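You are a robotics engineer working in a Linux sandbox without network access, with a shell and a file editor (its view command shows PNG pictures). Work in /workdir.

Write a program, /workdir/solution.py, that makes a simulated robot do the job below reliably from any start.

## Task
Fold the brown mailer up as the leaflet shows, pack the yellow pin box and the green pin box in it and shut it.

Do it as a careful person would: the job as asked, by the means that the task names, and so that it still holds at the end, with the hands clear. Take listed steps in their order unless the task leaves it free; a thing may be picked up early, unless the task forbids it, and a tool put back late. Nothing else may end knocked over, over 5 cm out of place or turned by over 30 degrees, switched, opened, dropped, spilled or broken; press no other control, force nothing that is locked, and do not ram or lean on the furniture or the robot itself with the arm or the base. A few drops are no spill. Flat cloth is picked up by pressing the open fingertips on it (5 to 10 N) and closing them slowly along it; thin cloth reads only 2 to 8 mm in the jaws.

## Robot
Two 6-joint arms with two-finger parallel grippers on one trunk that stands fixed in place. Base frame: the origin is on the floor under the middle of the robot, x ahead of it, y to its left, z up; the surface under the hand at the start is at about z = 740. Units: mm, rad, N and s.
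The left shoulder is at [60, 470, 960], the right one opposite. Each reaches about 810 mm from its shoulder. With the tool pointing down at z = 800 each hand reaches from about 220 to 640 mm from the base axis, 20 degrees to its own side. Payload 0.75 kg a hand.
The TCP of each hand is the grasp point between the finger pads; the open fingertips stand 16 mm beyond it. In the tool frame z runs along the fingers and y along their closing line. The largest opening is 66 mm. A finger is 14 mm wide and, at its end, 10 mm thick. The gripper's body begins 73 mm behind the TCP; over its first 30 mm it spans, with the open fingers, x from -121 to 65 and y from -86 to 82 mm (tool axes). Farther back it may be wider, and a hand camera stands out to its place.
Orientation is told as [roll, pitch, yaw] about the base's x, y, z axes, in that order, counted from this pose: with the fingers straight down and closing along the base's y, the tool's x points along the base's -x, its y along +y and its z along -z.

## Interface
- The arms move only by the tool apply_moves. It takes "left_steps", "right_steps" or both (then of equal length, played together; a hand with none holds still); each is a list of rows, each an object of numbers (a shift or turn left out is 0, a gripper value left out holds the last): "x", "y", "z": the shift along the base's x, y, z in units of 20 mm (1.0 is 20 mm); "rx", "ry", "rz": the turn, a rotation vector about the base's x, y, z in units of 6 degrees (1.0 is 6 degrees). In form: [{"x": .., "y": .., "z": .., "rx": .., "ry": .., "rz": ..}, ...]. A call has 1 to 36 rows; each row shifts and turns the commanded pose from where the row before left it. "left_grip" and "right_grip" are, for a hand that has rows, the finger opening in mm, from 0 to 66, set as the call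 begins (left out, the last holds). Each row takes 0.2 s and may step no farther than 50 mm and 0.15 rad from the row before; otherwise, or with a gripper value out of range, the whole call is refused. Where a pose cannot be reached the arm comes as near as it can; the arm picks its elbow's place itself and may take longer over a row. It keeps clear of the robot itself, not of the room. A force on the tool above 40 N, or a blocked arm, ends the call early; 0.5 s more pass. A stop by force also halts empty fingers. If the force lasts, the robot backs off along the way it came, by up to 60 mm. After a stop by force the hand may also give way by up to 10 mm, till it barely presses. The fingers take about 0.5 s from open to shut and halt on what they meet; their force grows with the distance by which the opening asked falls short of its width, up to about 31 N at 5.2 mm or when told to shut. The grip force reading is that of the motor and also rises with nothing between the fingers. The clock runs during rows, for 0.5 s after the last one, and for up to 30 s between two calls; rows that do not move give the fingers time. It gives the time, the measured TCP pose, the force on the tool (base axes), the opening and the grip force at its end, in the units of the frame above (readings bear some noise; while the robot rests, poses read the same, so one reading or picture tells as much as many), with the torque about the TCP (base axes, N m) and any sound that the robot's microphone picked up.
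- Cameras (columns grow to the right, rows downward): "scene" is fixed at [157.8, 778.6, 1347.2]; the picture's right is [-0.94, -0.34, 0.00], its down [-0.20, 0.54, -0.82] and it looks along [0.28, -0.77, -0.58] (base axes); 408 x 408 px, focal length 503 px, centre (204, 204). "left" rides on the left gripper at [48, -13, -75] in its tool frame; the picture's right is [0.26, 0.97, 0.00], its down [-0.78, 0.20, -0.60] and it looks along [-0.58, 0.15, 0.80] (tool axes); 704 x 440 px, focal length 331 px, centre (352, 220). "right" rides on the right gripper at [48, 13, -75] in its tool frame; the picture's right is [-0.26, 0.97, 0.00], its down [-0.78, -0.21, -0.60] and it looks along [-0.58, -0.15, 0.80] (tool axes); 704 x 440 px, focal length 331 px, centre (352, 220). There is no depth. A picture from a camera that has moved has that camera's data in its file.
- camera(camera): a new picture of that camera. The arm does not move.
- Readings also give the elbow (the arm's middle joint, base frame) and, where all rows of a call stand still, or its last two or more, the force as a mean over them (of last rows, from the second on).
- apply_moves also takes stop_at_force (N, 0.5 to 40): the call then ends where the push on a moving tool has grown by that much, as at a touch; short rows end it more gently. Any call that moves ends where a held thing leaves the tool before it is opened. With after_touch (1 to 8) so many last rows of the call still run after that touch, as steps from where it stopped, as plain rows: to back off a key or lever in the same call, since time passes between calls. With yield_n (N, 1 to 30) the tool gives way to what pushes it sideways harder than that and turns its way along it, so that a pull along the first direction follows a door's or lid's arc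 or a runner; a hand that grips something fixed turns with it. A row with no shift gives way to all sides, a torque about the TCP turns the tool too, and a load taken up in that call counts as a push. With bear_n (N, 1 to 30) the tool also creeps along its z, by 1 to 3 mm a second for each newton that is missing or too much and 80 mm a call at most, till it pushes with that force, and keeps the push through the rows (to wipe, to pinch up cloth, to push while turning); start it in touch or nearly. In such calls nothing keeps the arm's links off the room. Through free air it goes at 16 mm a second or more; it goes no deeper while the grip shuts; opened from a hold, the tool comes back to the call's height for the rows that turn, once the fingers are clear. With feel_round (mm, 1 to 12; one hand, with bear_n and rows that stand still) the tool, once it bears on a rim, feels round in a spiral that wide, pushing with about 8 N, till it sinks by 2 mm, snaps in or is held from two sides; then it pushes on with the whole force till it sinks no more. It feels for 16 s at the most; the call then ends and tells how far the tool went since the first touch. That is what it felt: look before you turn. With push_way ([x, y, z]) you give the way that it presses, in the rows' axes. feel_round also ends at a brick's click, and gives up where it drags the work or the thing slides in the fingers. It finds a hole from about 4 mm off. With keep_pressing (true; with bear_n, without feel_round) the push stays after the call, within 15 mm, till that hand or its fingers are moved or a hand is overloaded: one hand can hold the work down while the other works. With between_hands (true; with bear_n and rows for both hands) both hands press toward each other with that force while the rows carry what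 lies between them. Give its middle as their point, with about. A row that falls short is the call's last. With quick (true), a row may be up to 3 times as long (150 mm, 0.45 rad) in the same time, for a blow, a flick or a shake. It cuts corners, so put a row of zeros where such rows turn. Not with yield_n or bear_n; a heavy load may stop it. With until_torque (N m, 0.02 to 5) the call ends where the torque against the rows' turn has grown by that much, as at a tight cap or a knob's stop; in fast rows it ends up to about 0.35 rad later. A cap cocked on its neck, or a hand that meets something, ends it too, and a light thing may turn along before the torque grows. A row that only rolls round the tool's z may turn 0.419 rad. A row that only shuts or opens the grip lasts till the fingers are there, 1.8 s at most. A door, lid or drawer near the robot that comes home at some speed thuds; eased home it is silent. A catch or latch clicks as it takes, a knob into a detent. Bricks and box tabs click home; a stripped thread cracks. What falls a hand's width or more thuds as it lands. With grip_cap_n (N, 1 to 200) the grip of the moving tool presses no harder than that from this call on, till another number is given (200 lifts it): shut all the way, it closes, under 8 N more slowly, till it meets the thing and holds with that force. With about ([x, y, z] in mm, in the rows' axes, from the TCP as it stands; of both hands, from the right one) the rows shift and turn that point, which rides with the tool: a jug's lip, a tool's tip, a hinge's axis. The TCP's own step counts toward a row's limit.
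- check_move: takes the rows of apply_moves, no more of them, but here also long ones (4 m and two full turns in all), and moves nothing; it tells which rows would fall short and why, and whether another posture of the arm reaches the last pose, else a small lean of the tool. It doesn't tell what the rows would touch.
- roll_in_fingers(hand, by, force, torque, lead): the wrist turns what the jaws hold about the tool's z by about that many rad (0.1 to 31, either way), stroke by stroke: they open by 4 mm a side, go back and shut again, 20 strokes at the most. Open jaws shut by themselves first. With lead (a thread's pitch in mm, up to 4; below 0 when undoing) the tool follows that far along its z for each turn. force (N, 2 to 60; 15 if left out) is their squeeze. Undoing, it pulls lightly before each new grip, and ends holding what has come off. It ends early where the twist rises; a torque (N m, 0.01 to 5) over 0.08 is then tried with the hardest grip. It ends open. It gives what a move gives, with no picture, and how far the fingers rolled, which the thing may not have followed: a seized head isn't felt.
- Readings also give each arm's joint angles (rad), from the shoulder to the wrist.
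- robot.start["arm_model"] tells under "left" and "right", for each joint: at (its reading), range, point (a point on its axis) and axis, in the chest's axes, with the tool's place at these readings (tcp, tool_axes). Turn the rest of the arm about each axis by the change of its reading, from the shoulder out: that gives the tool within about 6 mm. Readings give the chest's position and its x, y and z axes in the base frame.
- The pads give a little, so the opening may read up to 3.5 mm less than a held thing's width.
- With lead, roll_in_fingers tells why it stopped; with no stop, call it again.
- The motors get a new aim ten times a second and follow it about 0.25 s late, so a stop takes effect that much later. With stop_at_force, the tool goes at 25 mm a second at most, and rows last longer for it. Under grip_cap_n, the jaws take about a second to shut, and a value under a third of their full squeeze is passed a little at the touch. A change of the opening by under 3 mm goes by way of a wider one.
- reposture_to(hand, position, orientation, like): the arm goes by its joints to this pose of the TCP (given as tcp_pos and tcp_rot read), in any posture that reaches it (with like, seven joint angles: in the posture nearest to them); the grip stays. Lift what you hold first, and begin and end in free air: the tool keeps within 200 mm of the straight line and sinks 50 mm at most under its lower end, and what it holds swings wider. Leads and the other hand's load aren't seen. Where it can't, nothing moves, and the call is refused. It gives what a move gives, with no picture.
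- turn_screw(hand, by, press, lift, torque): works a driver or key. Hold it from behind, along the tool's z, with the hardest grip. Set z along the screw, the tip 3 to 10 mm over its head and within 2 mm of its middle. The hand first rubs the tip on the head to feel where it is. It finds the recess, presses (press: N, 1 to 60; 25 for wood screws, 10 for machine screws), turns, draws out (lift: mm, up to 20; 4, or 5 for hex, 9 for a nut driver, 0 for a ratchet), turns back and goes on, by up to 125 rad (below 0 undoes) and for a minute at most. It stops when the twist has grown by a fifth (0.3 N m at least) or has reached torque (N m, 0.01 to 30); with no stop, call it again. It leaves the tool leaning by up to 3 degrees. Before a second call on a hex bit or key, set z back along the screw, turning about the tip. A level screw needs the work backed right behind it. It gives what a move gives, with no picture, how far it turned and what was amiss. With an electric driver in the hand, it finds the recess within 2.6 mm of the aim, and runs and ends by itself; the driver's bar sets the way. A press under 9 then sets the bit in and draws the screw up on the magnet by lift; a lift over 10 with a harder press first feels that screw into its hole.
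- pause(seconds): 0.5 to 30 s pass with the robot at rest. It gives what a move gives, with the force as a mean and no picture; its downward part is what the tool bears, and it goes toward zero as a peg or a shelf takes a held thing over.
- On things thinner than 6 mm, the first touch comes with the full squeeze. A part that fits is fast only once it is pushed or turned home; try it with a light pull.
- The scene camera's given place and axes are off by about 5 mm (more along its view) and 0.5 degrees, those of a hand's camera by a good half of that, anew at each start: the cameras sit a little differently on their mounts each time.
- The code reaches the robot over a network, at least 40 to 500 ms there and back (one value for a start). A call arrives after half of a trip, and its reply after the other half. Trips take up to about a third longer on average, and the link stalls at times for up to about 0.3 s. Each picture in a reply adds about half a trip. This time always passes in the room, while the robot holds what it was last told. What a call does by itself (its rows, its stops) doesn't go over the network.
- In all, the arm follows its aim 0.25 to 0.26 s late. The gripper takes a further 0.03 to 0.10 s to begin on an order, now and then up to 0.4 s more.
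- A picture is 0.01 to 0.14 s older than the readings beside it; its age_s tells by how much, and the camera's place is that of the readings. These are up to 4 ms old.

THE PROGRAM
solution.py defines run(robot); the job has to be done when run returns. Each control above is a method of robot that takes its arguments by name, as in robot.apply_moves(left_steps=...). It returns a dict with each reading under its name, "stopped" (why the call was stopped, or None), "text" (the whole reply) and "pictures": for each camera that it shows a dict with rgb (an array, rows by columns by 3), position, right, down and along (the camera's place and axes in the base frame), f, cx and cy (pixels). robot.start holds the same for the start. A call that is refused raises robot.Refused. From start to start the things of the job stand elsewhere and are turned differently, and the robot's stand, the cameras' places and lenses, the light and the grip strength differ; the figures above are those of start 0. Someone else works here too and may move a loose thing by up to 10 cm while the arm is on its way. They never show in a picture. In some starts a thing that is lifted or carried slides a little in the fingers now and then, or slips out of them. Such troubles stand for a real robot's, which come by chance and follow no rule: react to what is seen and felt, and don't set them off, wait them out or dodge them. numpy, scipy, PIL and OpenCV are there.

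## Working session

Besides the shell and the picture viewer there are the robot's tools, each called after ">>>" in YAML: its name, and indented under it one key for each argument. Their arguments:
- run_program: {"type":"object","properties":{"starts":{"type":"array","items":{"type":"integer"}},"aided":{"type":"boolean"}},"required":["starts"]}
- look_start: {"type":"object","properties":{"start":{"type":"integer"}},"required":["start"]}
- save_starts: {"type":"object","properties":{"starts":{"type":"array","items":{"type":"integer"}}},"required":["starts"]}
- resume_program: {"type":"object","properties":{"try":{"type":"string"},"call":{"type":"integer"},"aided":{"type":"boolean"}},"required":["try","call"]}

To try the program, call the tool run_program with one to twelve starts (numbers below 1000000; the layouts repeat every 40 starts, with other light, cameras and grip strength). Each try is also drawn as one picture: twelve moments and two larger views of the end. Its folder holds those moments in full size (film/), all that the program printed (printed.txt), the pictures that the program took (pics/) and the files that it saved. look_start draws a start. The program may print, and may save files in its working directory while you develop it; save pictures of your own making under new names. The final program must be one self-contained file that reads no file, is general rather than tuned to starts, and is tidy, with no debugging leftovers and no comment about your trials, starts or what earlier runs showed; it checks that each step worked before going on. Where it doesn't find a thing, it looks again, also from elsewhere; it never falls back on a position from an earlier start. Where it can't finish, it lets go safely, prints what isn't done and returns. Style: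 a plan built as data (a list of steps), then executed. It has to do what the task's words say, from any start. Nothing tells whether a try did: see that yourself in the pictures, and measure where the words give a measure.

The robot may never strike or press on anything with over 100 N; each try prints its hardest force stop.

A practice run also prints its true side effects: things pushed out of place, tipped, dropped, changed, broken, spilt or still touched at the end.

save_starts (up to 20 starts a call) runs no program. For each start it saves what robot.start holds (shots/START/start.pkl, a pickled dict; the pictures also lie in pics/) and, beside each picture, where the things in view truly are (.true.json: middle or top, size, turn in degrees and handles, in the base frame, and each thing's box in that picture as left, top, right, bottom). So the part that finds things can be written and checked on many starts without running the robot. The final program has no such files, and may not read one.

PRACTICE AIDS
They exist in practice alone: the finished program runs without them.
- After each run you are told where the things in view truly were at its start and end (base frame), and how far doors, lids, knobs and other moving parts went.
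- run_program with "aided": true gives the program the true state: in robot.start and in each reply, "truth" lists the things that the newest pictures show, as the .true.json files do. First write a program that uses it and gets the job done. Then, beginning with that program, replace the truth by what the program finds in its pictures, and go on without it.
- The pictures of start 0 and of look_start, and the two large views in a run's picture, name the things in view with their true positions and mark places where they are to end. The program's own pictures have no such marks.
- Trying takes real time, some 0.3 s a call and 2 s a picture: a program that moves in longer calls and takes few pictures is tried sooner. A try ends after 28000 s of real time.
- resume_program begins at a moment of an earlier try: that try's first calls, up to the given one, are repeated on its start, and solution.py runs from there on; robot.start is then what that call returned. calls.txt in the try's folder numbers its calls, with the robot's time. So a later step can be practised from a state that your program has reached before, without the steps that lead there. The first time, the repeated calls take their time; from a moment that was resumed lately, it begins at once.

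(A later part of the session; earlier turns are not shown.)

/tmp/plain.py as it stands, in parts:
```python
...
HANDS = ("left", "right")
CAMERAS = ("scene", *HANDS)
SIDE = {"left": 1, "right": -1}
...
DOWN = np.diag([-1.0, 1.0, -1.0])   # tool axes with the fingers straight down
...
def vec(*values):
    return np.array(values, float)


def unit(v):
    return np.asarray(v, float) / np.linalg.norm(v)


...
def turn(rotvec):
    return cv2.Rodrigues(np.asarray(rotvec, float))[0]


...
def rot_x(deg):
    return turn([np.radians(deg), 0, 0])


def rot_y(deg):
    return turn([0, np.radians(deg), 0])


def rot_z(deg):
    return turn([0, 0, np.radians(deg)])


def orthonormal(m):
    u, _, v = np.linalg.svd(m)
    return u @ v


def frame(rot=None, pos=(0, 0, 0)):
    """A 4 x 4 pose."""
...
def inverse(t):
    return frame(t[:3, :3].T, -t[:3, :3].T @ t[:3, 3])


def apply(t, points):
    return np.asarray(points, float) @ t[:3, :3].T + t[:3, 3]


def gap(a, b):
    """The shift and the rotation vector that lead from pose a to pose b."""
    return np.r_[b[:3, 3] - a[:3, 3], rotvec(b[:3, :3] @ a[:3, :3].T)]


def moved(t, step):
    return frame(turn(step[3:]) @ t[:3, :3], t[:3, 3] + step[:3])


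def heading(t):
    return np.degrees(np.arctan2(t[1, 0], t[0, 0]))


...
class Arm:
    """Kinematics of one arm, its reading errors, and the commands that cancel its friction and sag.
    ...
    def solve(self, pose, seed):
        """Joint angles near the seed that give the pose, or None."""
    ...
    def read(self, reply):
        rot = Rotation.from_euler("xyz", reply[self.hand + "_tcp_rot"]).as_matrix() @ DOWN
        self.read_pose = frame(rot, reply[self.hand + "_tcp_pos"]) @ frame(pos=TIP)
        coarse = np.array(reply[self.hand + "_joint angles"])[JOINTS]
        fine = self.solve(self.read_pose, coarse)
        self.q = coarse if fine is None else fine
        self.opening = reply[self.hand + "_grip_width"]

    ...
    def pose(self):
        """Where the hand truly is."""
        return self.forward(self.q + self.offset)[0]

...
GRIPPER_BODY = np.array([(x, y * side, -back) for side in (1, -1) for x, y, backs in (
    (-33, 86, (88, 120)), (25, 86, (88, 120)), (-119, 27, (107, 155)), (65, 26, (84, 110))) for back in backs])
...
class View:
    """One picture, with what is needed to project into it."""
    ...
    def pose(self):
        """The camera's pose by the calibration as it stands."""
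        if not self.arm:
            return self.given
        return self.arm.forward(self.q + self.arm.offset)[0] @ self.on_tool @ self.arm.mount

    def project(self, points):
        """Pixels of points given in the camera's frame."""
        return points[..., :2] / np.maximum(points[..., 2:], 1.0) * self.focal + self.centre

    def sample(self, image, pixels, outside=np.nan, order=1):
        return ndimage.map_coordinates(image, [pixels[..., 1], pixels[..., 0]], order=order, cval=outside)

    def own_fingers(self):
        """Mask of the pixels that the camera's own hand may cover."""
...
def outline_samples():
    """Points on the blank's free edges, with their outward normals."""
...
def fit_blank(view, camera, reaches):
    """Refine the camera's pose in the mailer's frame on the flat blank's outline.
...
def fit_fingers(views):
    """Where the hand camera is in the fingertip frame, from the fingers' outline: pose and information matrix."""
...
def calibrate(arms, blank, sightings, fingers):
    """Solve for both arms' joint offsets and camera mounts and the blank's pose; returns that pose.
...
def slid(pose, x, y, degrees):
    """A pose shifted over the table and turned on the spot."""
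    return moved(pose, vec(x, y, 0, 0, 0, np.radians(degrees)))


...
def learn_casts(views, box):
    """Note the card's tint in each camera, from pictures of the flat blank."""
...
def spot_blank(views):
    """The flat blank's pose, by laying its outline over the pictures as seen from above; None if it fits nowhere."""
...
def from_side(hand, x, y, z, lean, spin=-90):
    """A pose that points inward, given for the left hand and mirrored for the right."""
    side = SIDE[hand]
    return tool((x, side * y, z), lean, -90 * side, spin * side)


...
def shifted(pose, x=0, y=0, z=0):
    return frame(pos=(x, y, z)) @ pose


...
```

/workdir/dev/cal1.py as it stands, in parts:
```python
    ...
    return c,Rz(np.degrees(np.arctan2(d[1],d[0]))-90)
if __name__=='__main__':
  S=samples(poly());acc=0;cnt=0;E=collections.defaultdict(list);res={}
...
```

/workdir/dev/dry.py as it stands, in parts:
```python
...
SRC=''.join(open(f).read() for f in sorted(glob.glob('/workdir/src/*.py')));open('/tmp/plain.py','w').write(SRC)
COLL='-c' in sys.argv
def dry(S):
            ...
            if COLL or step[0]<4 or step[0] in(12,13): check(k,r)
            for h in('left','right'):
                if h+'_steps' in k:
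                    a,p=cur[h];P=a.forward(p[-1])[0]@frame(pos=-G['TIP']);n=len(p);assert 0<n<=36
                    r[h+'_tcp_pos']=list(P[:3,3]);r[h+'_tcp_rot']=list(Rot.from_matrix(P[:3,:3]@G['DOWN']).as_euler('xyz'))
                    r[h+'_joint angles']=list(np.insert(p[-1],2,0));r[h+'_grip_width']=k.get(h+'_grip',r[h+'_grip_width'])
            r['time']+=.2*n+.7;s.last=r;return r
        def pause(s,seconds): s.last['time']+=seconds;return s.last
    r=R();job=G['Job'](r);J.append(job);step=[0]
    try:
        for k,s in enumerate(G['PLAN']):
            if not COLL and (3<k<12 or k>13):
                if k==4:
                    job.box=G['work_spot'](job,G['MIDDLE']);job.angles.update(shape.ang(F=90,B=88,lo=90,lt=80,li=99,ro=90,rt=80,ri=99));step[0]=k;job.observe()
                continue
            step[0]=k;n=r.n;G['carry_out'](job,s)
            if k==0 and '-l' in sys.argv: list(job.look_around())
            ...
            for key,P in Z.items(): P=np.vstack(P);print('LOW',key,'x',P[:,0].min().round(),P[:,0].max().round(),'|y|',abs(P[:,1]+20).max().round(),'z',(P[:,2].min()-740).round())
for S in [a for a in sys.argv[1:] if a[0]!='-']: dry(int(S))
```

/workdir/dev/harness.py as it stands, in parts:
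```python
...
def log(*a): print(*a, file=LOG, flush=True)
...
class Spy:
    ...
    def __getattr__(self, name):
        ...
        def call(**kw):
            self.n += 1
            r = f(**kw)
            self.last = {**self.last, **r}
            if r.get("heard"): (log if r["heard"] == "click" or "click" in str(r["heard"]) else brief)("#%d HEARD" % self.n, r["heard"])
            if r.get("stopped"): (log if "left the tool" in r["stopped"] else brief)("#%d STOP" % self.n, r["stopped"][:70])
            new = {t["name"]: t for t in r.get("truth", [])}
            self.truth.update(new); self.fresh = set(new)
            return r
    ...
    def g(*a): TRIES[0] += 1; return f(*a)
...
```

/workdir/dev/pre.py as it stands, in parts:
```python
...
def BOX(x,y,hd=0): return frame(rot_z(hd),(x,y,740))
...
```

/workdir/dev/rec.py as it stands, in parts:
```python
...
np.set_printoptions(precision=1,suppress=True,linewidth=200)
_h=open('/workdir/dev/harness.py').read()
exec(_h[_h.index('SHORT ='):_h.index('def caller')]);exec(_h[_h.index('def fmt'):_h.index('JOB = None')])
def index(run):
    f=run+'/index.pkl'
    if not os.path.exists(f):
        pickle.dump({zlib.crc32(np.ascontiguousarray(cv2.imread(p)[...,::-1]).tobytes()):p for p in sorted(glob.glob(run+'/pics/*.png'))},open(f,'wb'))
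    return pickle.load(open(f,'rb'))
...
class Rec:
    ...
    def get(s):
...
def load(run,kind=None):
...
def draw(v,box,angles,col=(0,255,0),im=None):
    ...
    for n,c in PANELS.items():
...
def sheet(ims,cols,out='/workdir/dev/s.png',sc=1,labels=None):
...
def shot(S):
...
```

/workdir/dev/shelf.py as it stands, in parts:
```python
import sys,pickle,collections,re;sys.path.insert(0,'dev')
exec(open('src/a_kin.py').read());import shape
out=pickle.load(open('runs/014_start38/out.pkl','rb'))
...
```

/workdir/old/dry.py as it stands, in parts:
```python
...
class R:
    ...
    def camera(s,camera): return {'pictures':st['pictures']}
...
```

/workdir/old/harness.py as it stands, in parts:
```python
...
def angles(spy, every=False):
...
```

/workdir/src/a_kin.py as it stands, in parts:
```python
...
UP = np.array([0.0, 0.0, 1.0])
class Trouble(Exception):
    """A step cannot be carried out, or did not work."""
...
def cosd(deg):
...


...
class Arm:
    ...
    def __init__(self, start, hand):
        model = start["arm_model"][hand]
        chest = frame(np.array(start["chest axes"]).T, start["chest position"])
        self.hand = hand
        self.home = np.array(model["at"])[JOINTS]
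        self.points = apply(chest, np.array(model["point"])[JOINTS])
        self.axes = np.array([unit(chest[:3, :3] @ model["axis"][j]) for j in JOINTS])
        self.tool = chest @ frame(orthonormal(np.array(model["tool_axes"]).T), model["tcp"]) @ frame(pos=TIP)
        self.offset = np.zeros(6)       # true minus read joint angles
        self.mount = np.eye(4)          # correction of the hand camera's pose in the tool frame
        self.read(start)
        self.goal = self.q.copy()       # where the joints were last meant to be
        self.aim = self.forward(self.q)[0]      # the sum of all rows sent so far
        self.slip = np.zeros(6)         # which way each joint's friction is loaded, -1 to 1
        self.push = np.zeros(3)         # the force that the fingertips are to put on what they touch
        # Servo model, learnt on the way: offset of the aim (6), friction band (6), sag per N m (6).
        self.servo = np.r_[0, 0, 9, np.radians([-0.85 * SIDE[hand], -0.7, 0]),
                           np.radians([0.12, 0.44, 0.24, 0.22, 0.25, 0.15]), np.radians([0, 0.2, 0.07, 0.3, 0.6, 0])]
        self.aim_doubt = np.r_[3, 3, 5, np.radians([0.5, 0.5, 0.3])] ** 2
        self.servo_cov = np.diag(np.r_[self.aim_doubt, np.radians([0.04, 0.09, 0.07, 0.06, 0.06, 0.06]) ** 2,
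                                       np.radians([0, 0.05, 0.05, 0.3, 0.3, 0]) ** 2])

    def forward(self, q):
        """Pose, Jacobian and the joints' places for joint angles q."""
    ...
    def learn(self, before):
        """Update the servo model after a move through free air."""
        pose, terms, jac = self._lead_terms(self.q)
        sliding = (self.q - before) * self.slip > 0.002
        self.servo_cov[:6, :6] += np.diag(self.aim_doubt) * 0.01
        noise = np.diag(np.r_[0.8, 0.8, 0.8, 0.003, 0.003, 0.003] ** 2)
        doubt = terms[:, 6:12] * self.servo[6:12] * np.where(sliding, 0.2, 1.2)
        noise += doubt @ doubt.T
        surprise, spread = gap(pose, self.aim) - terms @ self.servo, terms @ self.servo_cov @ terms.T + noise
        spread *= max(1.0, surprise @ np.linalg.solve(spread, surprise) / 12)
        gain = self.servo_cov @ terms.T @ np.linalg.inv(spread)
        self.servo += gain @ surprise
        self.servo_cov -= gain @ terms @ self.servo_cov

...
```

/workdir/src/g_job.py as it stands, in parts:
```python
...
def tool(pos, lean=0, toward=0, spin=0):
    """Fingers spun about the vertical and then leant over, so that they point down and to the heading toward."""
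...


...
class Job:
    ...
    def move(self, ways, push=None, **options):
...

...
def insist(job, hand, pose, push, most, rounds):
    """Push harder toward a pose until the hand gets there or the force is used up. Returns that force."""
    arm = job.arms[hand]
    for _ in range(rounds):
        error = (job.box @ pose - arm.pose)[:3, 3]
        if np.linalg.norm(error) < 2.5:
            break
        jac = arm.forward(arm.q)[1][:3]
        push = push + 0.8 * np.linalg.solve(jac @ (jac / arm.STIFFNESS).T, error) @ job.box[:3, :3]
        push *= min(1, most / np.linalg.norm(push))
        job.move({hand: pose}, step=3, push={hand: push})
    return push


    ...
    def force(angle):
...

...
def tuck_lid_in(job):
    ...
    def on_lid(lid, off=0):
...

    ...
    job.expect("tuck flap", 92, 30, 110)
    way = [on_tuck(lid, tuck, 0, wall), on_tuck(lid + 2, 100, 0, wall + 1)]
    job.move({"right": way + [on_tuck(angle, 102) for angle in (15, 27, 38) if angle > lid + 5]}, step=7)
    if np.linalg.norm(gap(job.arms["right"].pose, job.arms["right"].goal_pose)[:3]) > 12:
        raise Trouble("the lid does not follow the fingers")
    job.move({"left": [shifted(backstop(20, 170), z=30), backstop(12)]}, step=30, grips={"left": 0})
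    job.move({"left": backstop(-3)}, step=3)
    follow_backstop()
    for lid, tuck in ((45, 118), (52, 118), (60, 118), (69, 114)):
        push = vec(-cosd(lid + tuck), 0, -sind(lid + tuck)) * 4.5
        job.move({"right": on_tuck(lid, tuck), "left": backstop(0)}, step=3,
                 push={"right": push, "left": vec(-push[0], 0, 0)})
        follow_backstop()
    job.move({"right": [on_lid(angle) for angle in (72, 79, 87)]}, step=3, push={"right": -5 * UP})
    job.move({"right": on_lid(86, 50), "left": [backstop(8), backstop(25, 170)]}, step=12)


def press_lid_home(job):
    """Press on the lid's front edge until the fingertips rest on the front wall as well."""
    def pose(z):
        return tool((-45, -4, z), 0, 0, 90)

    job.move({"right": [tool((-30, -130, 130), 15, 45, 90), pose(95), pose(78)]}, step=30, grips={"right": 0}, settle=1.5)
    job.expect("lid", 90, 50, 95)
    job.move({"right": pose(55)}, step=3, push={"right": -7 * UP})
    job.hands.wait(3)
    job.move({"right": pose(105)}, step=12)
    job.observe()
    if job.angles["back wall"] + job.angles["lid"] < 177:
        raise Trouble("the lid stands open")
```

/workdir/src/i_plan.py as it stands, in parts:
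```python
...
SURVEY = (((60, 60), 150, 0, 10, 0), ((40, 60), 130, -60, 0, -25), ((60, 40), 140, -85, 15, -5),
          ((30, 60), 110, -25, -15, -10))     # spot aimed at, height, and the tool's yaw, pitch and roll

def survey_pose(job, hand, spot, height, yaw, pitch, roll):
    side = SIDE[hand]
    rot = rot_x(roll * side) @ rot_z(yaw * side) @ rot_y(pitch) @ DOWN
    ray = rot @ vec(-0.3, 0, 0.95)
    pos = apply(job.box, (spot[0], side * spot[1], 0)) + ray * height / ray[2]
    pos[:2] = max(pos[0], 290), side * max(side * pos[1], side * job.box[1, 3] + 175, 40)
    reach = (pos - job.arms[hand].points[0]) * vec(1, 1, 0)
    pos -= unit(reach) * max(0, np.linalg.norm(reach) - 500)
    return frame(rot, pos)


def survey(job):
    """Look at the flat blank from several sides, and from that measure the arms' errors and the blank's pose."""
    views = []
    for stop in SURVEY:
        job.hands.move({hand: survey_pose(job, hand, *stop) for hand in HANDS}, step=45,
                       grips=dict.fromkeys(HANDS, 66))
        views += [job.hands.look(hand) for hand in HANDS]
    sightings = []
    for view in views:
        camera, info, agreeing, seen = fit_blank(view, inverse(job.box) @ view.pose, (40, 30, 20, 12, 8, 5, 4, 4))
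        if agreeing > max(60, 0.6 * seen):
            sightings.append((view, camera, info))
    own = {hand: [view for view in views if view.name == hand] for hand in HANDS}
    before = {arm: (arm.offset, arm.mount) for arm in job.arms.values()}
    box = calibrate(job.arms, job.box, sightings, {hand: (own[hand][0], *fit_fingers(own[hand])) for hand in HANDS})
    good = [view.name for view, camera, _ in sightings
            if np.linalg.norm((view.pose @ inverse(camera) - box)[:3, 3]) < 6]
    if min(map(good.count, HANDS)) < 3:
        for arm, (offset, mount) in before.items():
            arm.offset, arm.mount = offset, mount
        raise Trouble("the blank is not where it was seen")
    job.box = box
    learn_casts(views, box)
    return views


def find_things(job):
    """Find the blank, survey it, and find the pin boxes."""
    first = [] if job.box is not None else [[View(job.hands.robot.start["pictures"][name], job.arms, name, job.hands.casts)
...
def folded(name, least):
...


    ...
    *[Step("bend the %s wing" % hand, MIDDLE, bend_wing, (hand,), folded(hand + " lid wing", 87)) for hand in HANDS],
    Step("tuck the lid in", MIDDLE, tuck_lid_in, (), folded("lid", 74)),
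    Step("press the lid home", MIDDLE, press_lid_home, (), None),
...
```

```bash
cd /workdir && cp src/i_plan.py /tmp/i_old.py && cat > /tmp/vis.py <<'E'
exec(open('dev/rec.py').read())
import types
flat,_=outline_samples()
out=[]
for S in range(40):
    st,arms,T,box,pins=shot(S);job=types.SimpleNamespace(box=box,arms=arms);res=[]
    for h in HANDS:
        v=View(st['pictures'][h],arms,h,{});blk=v.own_fingers();r=[];q=arms[h].q;mm=9
        for stop in SURVEY:
            P=survey_pose(job,h,*stop);C=inverse(P@v.on_tool)@box
            X=apply(C,np.c_[flat,np.zeros(len(flat))]);r.append(int((v.sample(blk,v.project(X),1,0)==0).sum()))
            q2=arms[h].solve(P,q);mm=min(mm,-1 if q2 is None else np.minimum(q2-Arm.LOWER,Arm.UPPER-q2).min());q=q if q2 is None else q2
        res.append((sorted(r),round(mm,2)))
    if min(res[0][0][1],res[1][0][1])<150 or min(res[0][1],res[1][1])<.2 or S in(11,8,14): print(S,box[:2,3],round(heading(box)),res)
E
python /tmp/vis.py | sed 's/np.float64//g'; python - <<'E'
p='src/i_plan.py';s=open(p).read()
a=s.index('def survey_pose');b=s.index('def survey(job)')
s=s[:a]+'''def survey_pose(job, hand, spot, height, yaw, pitch, roll):
    """A hand that cannot go as far as it should turns its camera toward the spot instead."""
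    side = SIDE[hand]
    rot = rot_x(roll * side) @ rot_z(yaw * side) @ rot_y(pitch) @ DOWN
    ray = rot @ vec(-0.3, 0, 0.95)
    sight = ray * height / -ray[2]
    wanted = apply(job.box, (spot[0], side * spot[1], 0)) - sight
    wanted[:2] = max(wanted[0], 290), side * max(side * wanted[1], side * job.box[1, 3] + 175)
    pos = vec(wanted[0], side * max(side * wanted[1], 20), wanted[2])
    reach = (pos - job.arms[hand].points[0]) * vec(1, 1, 0)
    pos -= unit(reach) * max(0, 0.65 * (np.linalg.norm(reach) - 500))
    return frame(turn(0.8 * np.cross(unit(sight), unit(wanted + sight - pos))) @ rot, pos)


'''+s[b:]
open(p,'w').write(s)
E
echo; python /tmp/vis.py | sed 's/np.float64//g'
```

```text
8 [ 416. -185.] -40 [([28, 142, 214, 312], (0.49)), ([145, 224, 272, 325], (0.55))]
11 [352.   0.] 2 [([113, 189, 221, 285], (0.65)), ([89, 210, 222, 298], (0.65))]
14 [411.  76.] 51 [([156, 218, 296, 323], (0.66)), ([50, 148, 216, 323], (0.5))]

8 [ 416. -185.] -40 [([94, 261, 290, 378], (0.66)), ([145, 224, 272, 325], (0.55))]
11 [352.   0.] 2 [([113, 189, 221, 285], (0.65)), ([89, 210, 222, 298], (0.65))]
14 [411.  76.] 51 [([156, 218, 296, 323], (0.66)), ([74, 155, 269, 287], (0.58))]
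```

```bash
cd /workdir && cat > /tmp/t.py <<'E'
exec(open('dev/rec.py').read())
run='/workdir/runs/064_start48'
R=pickle.load(open(run+'/ck_00.pkl','rb'));arms={}
for h,d in R[3].items(): a=arms[h]=Arm.__new__(Arm);a.__dict__.update(d)
def pic(f):
    j=json.load(open(f[:-4]+'.json'));j['rgb']=cv2.imread(f)[...,::-1].copy();return j
print(json.load(open(run+'/pics/002_left.json')).keys())
casts={};v0={h:View(pic(run+'/pics/000_%s.png'%h),arms,h,casts) for h in CAMERAS}
box=spot_blank(list(v0.values()));print(box[:3,3],heading(box));ims=[]
for f in sorted(glob.glob(run+'/pics/*.png'))[3:11]:
    h=f.split('_')[-1][:-4];a=arms[h];p=pic(f);g=frame(orthonormal(np.stack([p['right'],p['down'],p['along']],1)),p['position'])
    a.read_pose=g@inverse(v0[h].on_tool);a.q=a.solve(a.read_pose,a.q);v=View(p,arms,h,casts)
    cam,info,ag,seen=fit_blank(v,inverse(box)@v.pose,(40,30,20,12,8,5,4,4));print(h,ag,seen,gap(box,v.pose@inverse(cam))*[1,1,1,57,57,57])
    ims.append(draw(v,v.pose@inverse(cam),{},(0,255,0),draw(v,box,{},(0,0,255))))
sheet(ims,4,sc=.5)
E
python /tmp/t.py
```

```text
dict_keys(['position', 'right', 'down', 'along', 'f', 'cx', 'cy', 'age_s'])
[ 425. -180.  740.] -40.0
left 0 24 [ 0.  0.  0.  0.  0. -0.]
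right 143 143 [-16.1 -20.7 -18.3  -5.    1.    1.8]
left 270 286 [  3.9 -10.5  25.   -3.3  -0.7   1.9]
right 249 256 [-35.7  -7.3 -19.   -3.6   2.7   3.4]
left 126 177 [-11.6 -20.8   9.   -0.9  -1.8   2. ]
right 316 319 [-12.5 -21.7 -15.5  -5.2  -0.1   1.3]
left 103 108 [ -8.9 -10.9  20.9  -2.9   0.8   1.1]
right 216 222 [-28.6   2.3 -16.8  -2.7   2.1   3.6]
```

View /workdir/dev/s.png

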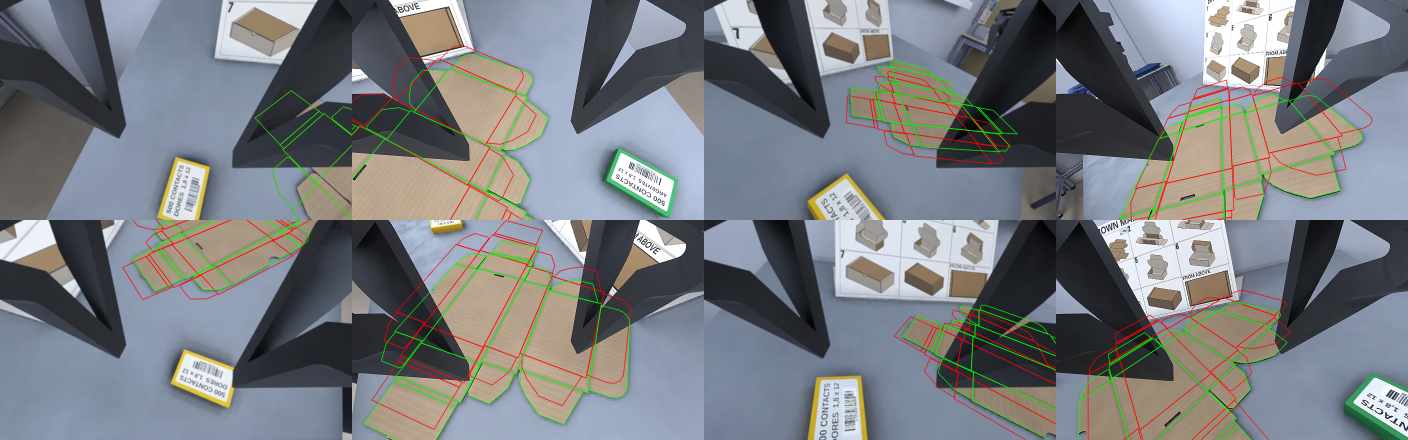

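```bash
cd /workdir && python - <<'E'
p='src/i_plan.py';s=open(p).read()
a=s.index('    sightings = []\n');b=s.index('    job.box = box\n    learn_casts(views, box)\n    return views')
s=s[:a]+'''    own = {hand: [view for view in views if view.name == hand] for hand in HANDS}
    fingers = {hand: (own[hand][0], *fit_fingers(own[hand])) for hand in HANDS}
    before = {arm: (arm.offset, arm.mount) for arm in job.arms.values()}
    box = job.box
    for reaches in ((40, 30, 20, 12, 8, 5, 4, 4), (20, 12, 8, 5, 4, 4)):
        fits = [(view, *fit_blank(view, inverse(box) @ view.pose, reaches)) for view in views]
        sightings = [(view, camera, info) for view, camera, info, agreeing, seen in fits
                     if agreeing > max(60, 0.6 * seen)]
        box = calibrate(job.arms, box, sightings, fingers)
    good = [view.name for view, camera, _ in sightings
            if np.linalg.norm((view.pose @ inverse(camera) - box)[:3, 3]) < 0.03 * np.linalg.norm(camera[:3, 3])]
    if min(map(good.count, HANDS)) < 2 or len(good) < 6:
        for arm, (offset, mount) in before.items():
            arm.offset, arm.mount = offset, mount
        raise Trouble("the blank is not where it was seen")
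'''+s[b:]
s=s.replace('folded("lid", 74)','folded("lid", 72)')
open(p,'w').write(s)

p='src/a_kin.py';s=open(p).read()
s=s.replace('''        self.servo_cov[:6, :6] += np.diag(self.aim_doubt) * 0.01
''','''        surprise = gap(pose, self.aim) - terms @ self.servo
        # The same large error at two places far apart is no obstacle: the controller has moved its aim.
        jumped = (np.linalg.norm((pose - self.last[0])[:3, 3]) > 40
                  and np.linalg.norm(surprise[:3]) > 8 + np.linalg.norm((surprise - self.last[1])[:3]))
        self.last = pose, surprise
        self.servo_cov[:6, :6] += np.diag(self.aim_doubt) * (50 if jumped else 0.01)
''').replace('''        surprise, spread = gap(pose, self.aim) - terms @ self.servo, terms @ self.servo_cov @ terms.T + noise
''','''        spread = terms @ self.servo_cov @ terms.T + noise
''').replace('''        # Servo model, learnt''','''        self.last = self.aim, np.zeros(6)       # pose and error after the last move through free air
        # Servo model, learnt''')
open(p,'w').write(s)

p='src/g_job.py';s=open(p).read()
s=s.replace('''        if np.linalg.norm(error) < 2.5:
            break
        jac = arm.forward(arm.q)[1][:3]
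        push = push + 0.8 * np.linalg.solve(jac @ (jac / arm.STIFFNESS).T, error) @ job.box[:3, :3]
''','''        spare = 35 - np.linalg.norm(job.hands.reply[hand + "_force"])      # the robot gives up at a reading of 40 N
        if np.linalg.norm(error) < 2.5 or spare < 1:
            break
        jac = arm.forward(arm.q)[1][:3]
        more = 0.8 * np.linalg.solve(jac @ (jac / arm.STIFFNESS).T, error) @ job.box[:3, :3]
        push = push + more * min(1, spare / np.linalg.norm(more))
''').replace('''is used up. Returns that force."""''','''is used up."""''').replace('''        job.move({hand: pose}, step=3, push={hand: push})
    return push
''','''        job.move({hand: pose}, step=3, push={hand: push})
''')
s=s.replace('''    for lid, tuck in ((45, 118), (52, 118), (60, 118), (69, 114)):
''','''    for lid, tuck in ((45, 118), (52, 118), (60, 118), (69, 114))[int(lid > 50) + int(lid > 60):]:
''').replace('''step=3, push={"right": -5 * UP})
    job.move({"right": on_lid(86, 50)''','''step=3, push={"right": -9 * UP})
    insist(job, "right", on_lid(87), -9 * UP, 18, 2)
    job.move({"right": on_lid(86, 50)''')
s=s.replace('''    job.move({"right": [tool((-30, -130, 130), 15, 45, 90), pose(95), pose(78)]}, step=30, grips={"right": 0}, settle=1.5)
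''','''    top = 68 + 100 * cosd(job.angles["lid"])
    job.move({"right": [tool((-30, -130, 135), 15, 45, 90), pose(top + 18), pose(top)]}, step=30, grips={"right": 0},
             settle=2)
''')
open(p,'w').write(s)
p='dev/harness.py';s=open(p).read()
s=s.replace('''            if r.get("stopped"):''','''            if name == "pause": log("#%d pause" % self.n, {k: v for k, v in r.items() if "force" in k and "grasp" not in k or not k.startswith(("left_", "right_", "chest", "pictures", "truth", "text"))})
            if r.get("stopped"):''')
open(p,'w').write(s)
E
cat > /tmp/t.py <<'E'
# replay the surveys offline with the new acceptance
exec(open('dev/rec.py').read())
import types
for run in sorted(glob.glob('runs/06[34]_*')):
    if not os.path.exists(run+'/records.pkl'): continue
    for r in load(run,'survey'):
        views=r.get();arms={v.name:v.arm for v in views};old={h:a.offset.copy() for h,a in arms.items()}
        for a in arms.values(): a.offset=np.zeros(6);a.mount=np.eye(4)
        it=iter(views);job=types.SimpleNamespace(box=slid(r.box,8,-8,2),arms=arms,hands=types.SimpleNamespace(move=lambda *a,**k:0,look=lambda h:next(it)))
        t=time.time()
        try: survey(job);print(run[-7:],'ok',gap(r.box,job.box)[:3],np.degrees(max(abs(arms[h].offset-old[h]).max() for h in HANDS)).round(1),round(time.time()-t,1),end=' | ')
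        except Trouble as e: print(run,e)
    print()
E
python /tmp/t.py
```

```text
start43 ok [-0.8 -0.   0. ] 0.2 0.8 | start43 ok [-0.  -0.  -0.1] 0.0 0.8 | 
start45 ok [ 0.1 -0.1  0.4] 0.0 0.8 | start45 ok [-0.   0.  -0.1] 0.0 0.8 | 
start51 ok [ 0.  -0.   0.3] 0.0 0.8 | start51 ok [ 0.1  0.4 -0. ] 0.1 0.8 | 
start54 ok [-0.5 -0.6  0.2] 0.2 0.8 | 
start62 ok [0.1 0.3 0.3] 0.1 0.8 | start62 ok [-0.  -0.1 -0.1] 0.0 0.8 | 
start69 ok [0.  0.  0.1] 0.0 0.8 | start69 ok [ 0.  -0.1  0. ] 0.0 0.8 | 
start40 ok [ 0.1 -0.   0.3] 0.0 0.8 | start40 ok [ 0. -0.  0.] 0.0 0.8 | 
start41 ok [ 0.  -0.1  0.2] 0.0 0.8 | start41 ok [0. 0. 0.] 0.0 0.8 | 
start44 ok [0.  0.2 0.2] 0.0 0.8 | start44 ok [ 0.  -0.1 -0. ] 0.0 0.8 | 
start46 ok [ 0.  -0.   0.1] 0.0 0.8 | start46 ok [ 0.  -0.   0.1] 0.0 0.8 | 
start47 ok [ 0.1 -0.   0.3] 0.0 0.8 | start47 ok [ 0.  -0.1  0. ] 0.0 0.8 | 
```

```bash
cd /workdir && cat > dev/feas.py <<'E'
import sys,pickle,numpy as np,traceback
src=open('/workdir/dev/dry.py').read()
src=src.replace("for S in [a for a in sys.argv[1:] if a[0]!='-']: dry(int(S))","").replace("COLL='-c' in sys.argv","COLL=True")
src=src.replace("    r=R();job=G['Job'](r)","""    tr=G['Hands'].trace
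    def trace(self,ways,st_,seeds=None):
        names=[x.name for x in traceback.extract_stack()]
        if not set(names)&{'observe','reaches','bring','survey'}:
            for h,w in ways.items(): WAYS.setdefault(step[0],{}).setdefault(h,[]).extend((inverse(J[0].box)@p,names[-4] if names[-3]=='move' else names[-3]) for p in w)
        return tr(self,ways,st_,seeds)
    G['Hands'].trace=trace;check=lambda *a:0
    r=R();job=G['Job'](r)""")
WAYS={};exec(src);dry(38)
exec(open('/workdir/dev/pre.py').read())
def worst(k,box):
    out=(9,'')
    for h,w in WAYS[k].items():
        a=A[h];q=a.solve(shifted(from_side(h,-20,215,140,38),*box[:3,3]),a.solve(from_side(h,340,200,900,20,-45),a.home))
        if q is None: return (-1,h+' look')
        last=None
        for P,name in w:
            if last is not None and np.linalg.norm(gap(last,P)*[1,1,1,200,200,200])<12: continue
            last=P;T=box@P;now=a.forward(q)[0];g=gap(now,T);n=int(np.linalg.norm(g[3:])/.5)+1
            for s in np.arange(1,n+1)/n:
                q2=a.solve(moved(now,g*s),q)
                if q2 is None or abs(q2-q).max()>2: return (-1,h[0]+' '+name)
                q=q2
            m=np.minimum(q-Arm.LOWER,Arm.UPPER-q);B=apply(T,GRIPPER_BODY)
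            sh=np.maximum(B[:,0]-188,np.maximum(B[:,2]-838,792-B[:,2])).min()
            out=min(out,(m.min(),'%s j%d %s'%(h[0],m.argmin(),name)),(sh/100+.05,h[0]+' shelf '+name))
            if out[0]<-.1: return out
    return out
if __name__=='__main__':
    from multiprocessing import Pool
    K=[4,5,6,7,8,9,10,11,14,15,16,17,18]
    def f(c): return c,{k:worst(k,BOX(*c)) for k in K}
    C=[(x,y,h) for x in range(320,461,20) for y in (-100,-80,-60,-40,-20,0,20,40,60,80,100) for h in (-45,-30,-15,0,15,30,45)]
    with Pool(2) as p: R=dict(p.map(f,C,8))
    pickle.dump(R,open('/workdir/dev/feas.pkl','wb'))
E
OMP_NUM_THREADS=1 OPENBLAS_NUM_THREADS=1 timeout 570 python dev/feas.py | tail -1
```

```text
38 ok t613 n276 parky[312. 270.] parkg[ 312. -280.] 
```

```bash
cd /workdir && cat > /tmp/t.py <<'E'
import pickle,numpy as np
R=pickle.load(open('dev/feas.pkl','rb'))
groups={'back':[4],'front':[5],'bears':[6,7],'fears':[8,9],'sides':[10,11],'tuck+wings':[14,15,16],'lid':[17,18]}
for sgn in (1,-1):
  print('table turned',45*sgn)
  for g,ks in groups.items():
    L=[]
    for c,r in R.items():
        m=min(r[k] for k in ks);d=(c[0]+sgn*c[1])*.7071-228
        if m[0]>.04: L.append((round(d),c,round(m[0],2)))
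    L.sort(reverse=True);print(' ',g,len(L),[(d,*c,float(m)) for d,c,m in L[:5]])
for c in((340,-20,0),(400,-20,0),(360,-20,0),(400,60,0),(400,60,15),(380,80,15),(340,100,15)): print(c,{k:'%.2f %s'%v for k,v in R[c].items() if v[0]<.1})
E
python /tmp/t.py
```

```text
table turned 45
  back 34 [(83, 360, 80, -15, 0.11), (83, 340, 100, -15, 0.12), (69, 360, 60, -15, 0.07), (69, 340, 80, -15, 0.18), (69, 320, 100, -15, 0.18)]
  front 63 [(126, 460, 40, 30, 0.11), (126, 440, 60, 30, 0.05), (111, 460, 20, 30, 0.16), (111, 460, 20, 15, 0.05), (111, 440, 40, 30, 0.1)]
  bears 97 [(126, 400, 100, 0, 0.06), (111, 420, 60, 0, 0.06), (111, 400, 80, 0, 0.09), (111, 380, 100, 0, 0.11), (111, 380, 100, -15, 0.07)]
  fears 55 [(168, 460, 100, 15, 0.2), (168, 460, 100, 0, 0.3), (168, 460, 100, -15, 0.2), (154, 460, 80, 15, 0.2), (154, 460, 80, 0, 0.34)]
  sides 101 [(126, 460, 40, 0, 0.06), (126, 460, 40, -15, 0.05), (111, 460, 20, 15, 0.1), (111, 460, 20, 0, 0.15), (111, 460, 20, -15, 0.09)]
  tuck+wings 168 [(168, 460, 100, 0, 0.12), (168, 460, 100, -15, 0.07), (154, 460, 80, 0, 0.17), (154, 460, 80, -15, 0.05), (154, 440, 100, 0, 0.2)]
  lid 76 [(55, 360, 40, -15, 0.07), (41, 400, -20, 0, 0.05), (41, 380, 0, 0, 0.15), (41, 360, 20, 0, 0.23), (41, 340, 40, 0, 0.21)]
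table turned -45
  back 34 [(69, 360, -60, 0, 0.06), (69, 340, -80, 0, 0.07), (69, 320, -100, 0, 0.08), (55, 380, -20, 0, 0.04), (55, 360, -40, 0, 0.11)]
  front 63 [(168, 460, -100, 30, 0.16), (168, 460, -100, 15, 0.31), (168, 460, -100, 0, 0.18), (154, 460, -80, 30, 0.17), (154, 460, -80, 15, 0.34)]
  bears 97 [(126, 400, -100, 0, 0.06), (111, 420, -60, 0, 0.06), (111, 400, -80, 0, 0.09), (111, 380, -100, 15, 0.07), (111, 380, -100, 0, 0.11)]
  fears 55 [(168, 460, -100, 15, 0.2), (168, 460, -100, 0, 0.3), (168, 460, -100, -15, 0.2), (154, 460, -80, 15, 0.2), (154, 460, -80, 0, 0.34)]
  sides 101 [(126, 460, -40, 15, 0.05), (126, 460, -40, 0, 0.06), (111, 460, -20, 15, 0.09), (111, 460, -20, 0, 0.15), (111, 460, -20, -15, 0.11)]
  tuck+wings 168 [(168, 460, -100, 15, 0.07), (168, 460, -100, 0, 0.12), (154, 460, -80, 15, 0.05), (154, 460, -80, 0, 0.17), (154, 440, -100, 15, 0.18)]
  lid 76 [(140, 420, -100, 30, 0.11), (140, 420, -100, 15, 0.04), (126, 420, -80, 15, 0.09), (126, 400, -100, 30, 0.26), (126, 400, -100, 15, 0.1)]
(340, -20, 0) {5: '-0.09 r shelf crease_front', 8: '-0.01 l shelf fold_ear', 9: '-0.01 r shelf fold_ear'}
(400, -20, 0) {4: '-0.10 r j1 pry', 5: '0.04 r shelf crease_front', 8: '-0.01 l shelf fold_ear', 9: '-0.01 r shelf fold_ear', 17: '0.05 l j1 tuck_lid_in'}
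(360, -20, 0) {5: '-0.09 r shelf crease_front', 8: '-0.01 l shelf fold_ear', 9: '-0.01 r shelf fold_ear'}
(400, 60, 0) {4: '-1.00 r pry', 5: '-1.00 r pry', 8: '-0.01 l shelf fold_ear', 9: '-0.01 r shelf fold_ear', 17: '-1.00 r tuck_lid_in', 18: '-1.00 r press_lid_home'}
(400, 60, 15) {4: '-1.00 r pry', 5: '-0.05 r j1 pry', 7: '-0.27 r j1 fold_ear', 8: '-0.01 l shelf fold_ear', 11: '0.02 l j5 fold_side_wall', 16: '0.08 r j1 bend_wing', 17: '-1.00 r tuck_lid_in', 18: '0.06 r j1 press_lid_home'}
(380, 80, 15) {4: '-1.00 r pry', 5: '-1.00 r pry', 7: '-0.12 r j1 fold_ear', 8: '-0.10 l shelf fold_ear', 11: '-0.07 l j5 fold_side_wall', 17: '-1.00 r tuck_lid_in', 18: '-1.00 r press_lid_home'}
(340, 100, 15) {4: '-0.10 l j5 press_down', 5: '-1.00 r pry', 6: '-0.03 l j5 fold_ear', 7: '-0.10 r j1 fold_ear', 8: '-0.11 l shelf fold_ear', 9: '-0.01 r shelf fold_ear', 10: '0.01 l shelf fold_side_wall', 11: '-0.26 l j5 fold_side_wall', 14: '0.03 l shelf hold_front', 16: '0.03 l shelf hold_front', 17: '-1.00 r tuck_lid_in', 18: '-1.00 r press_lid_home'}
```

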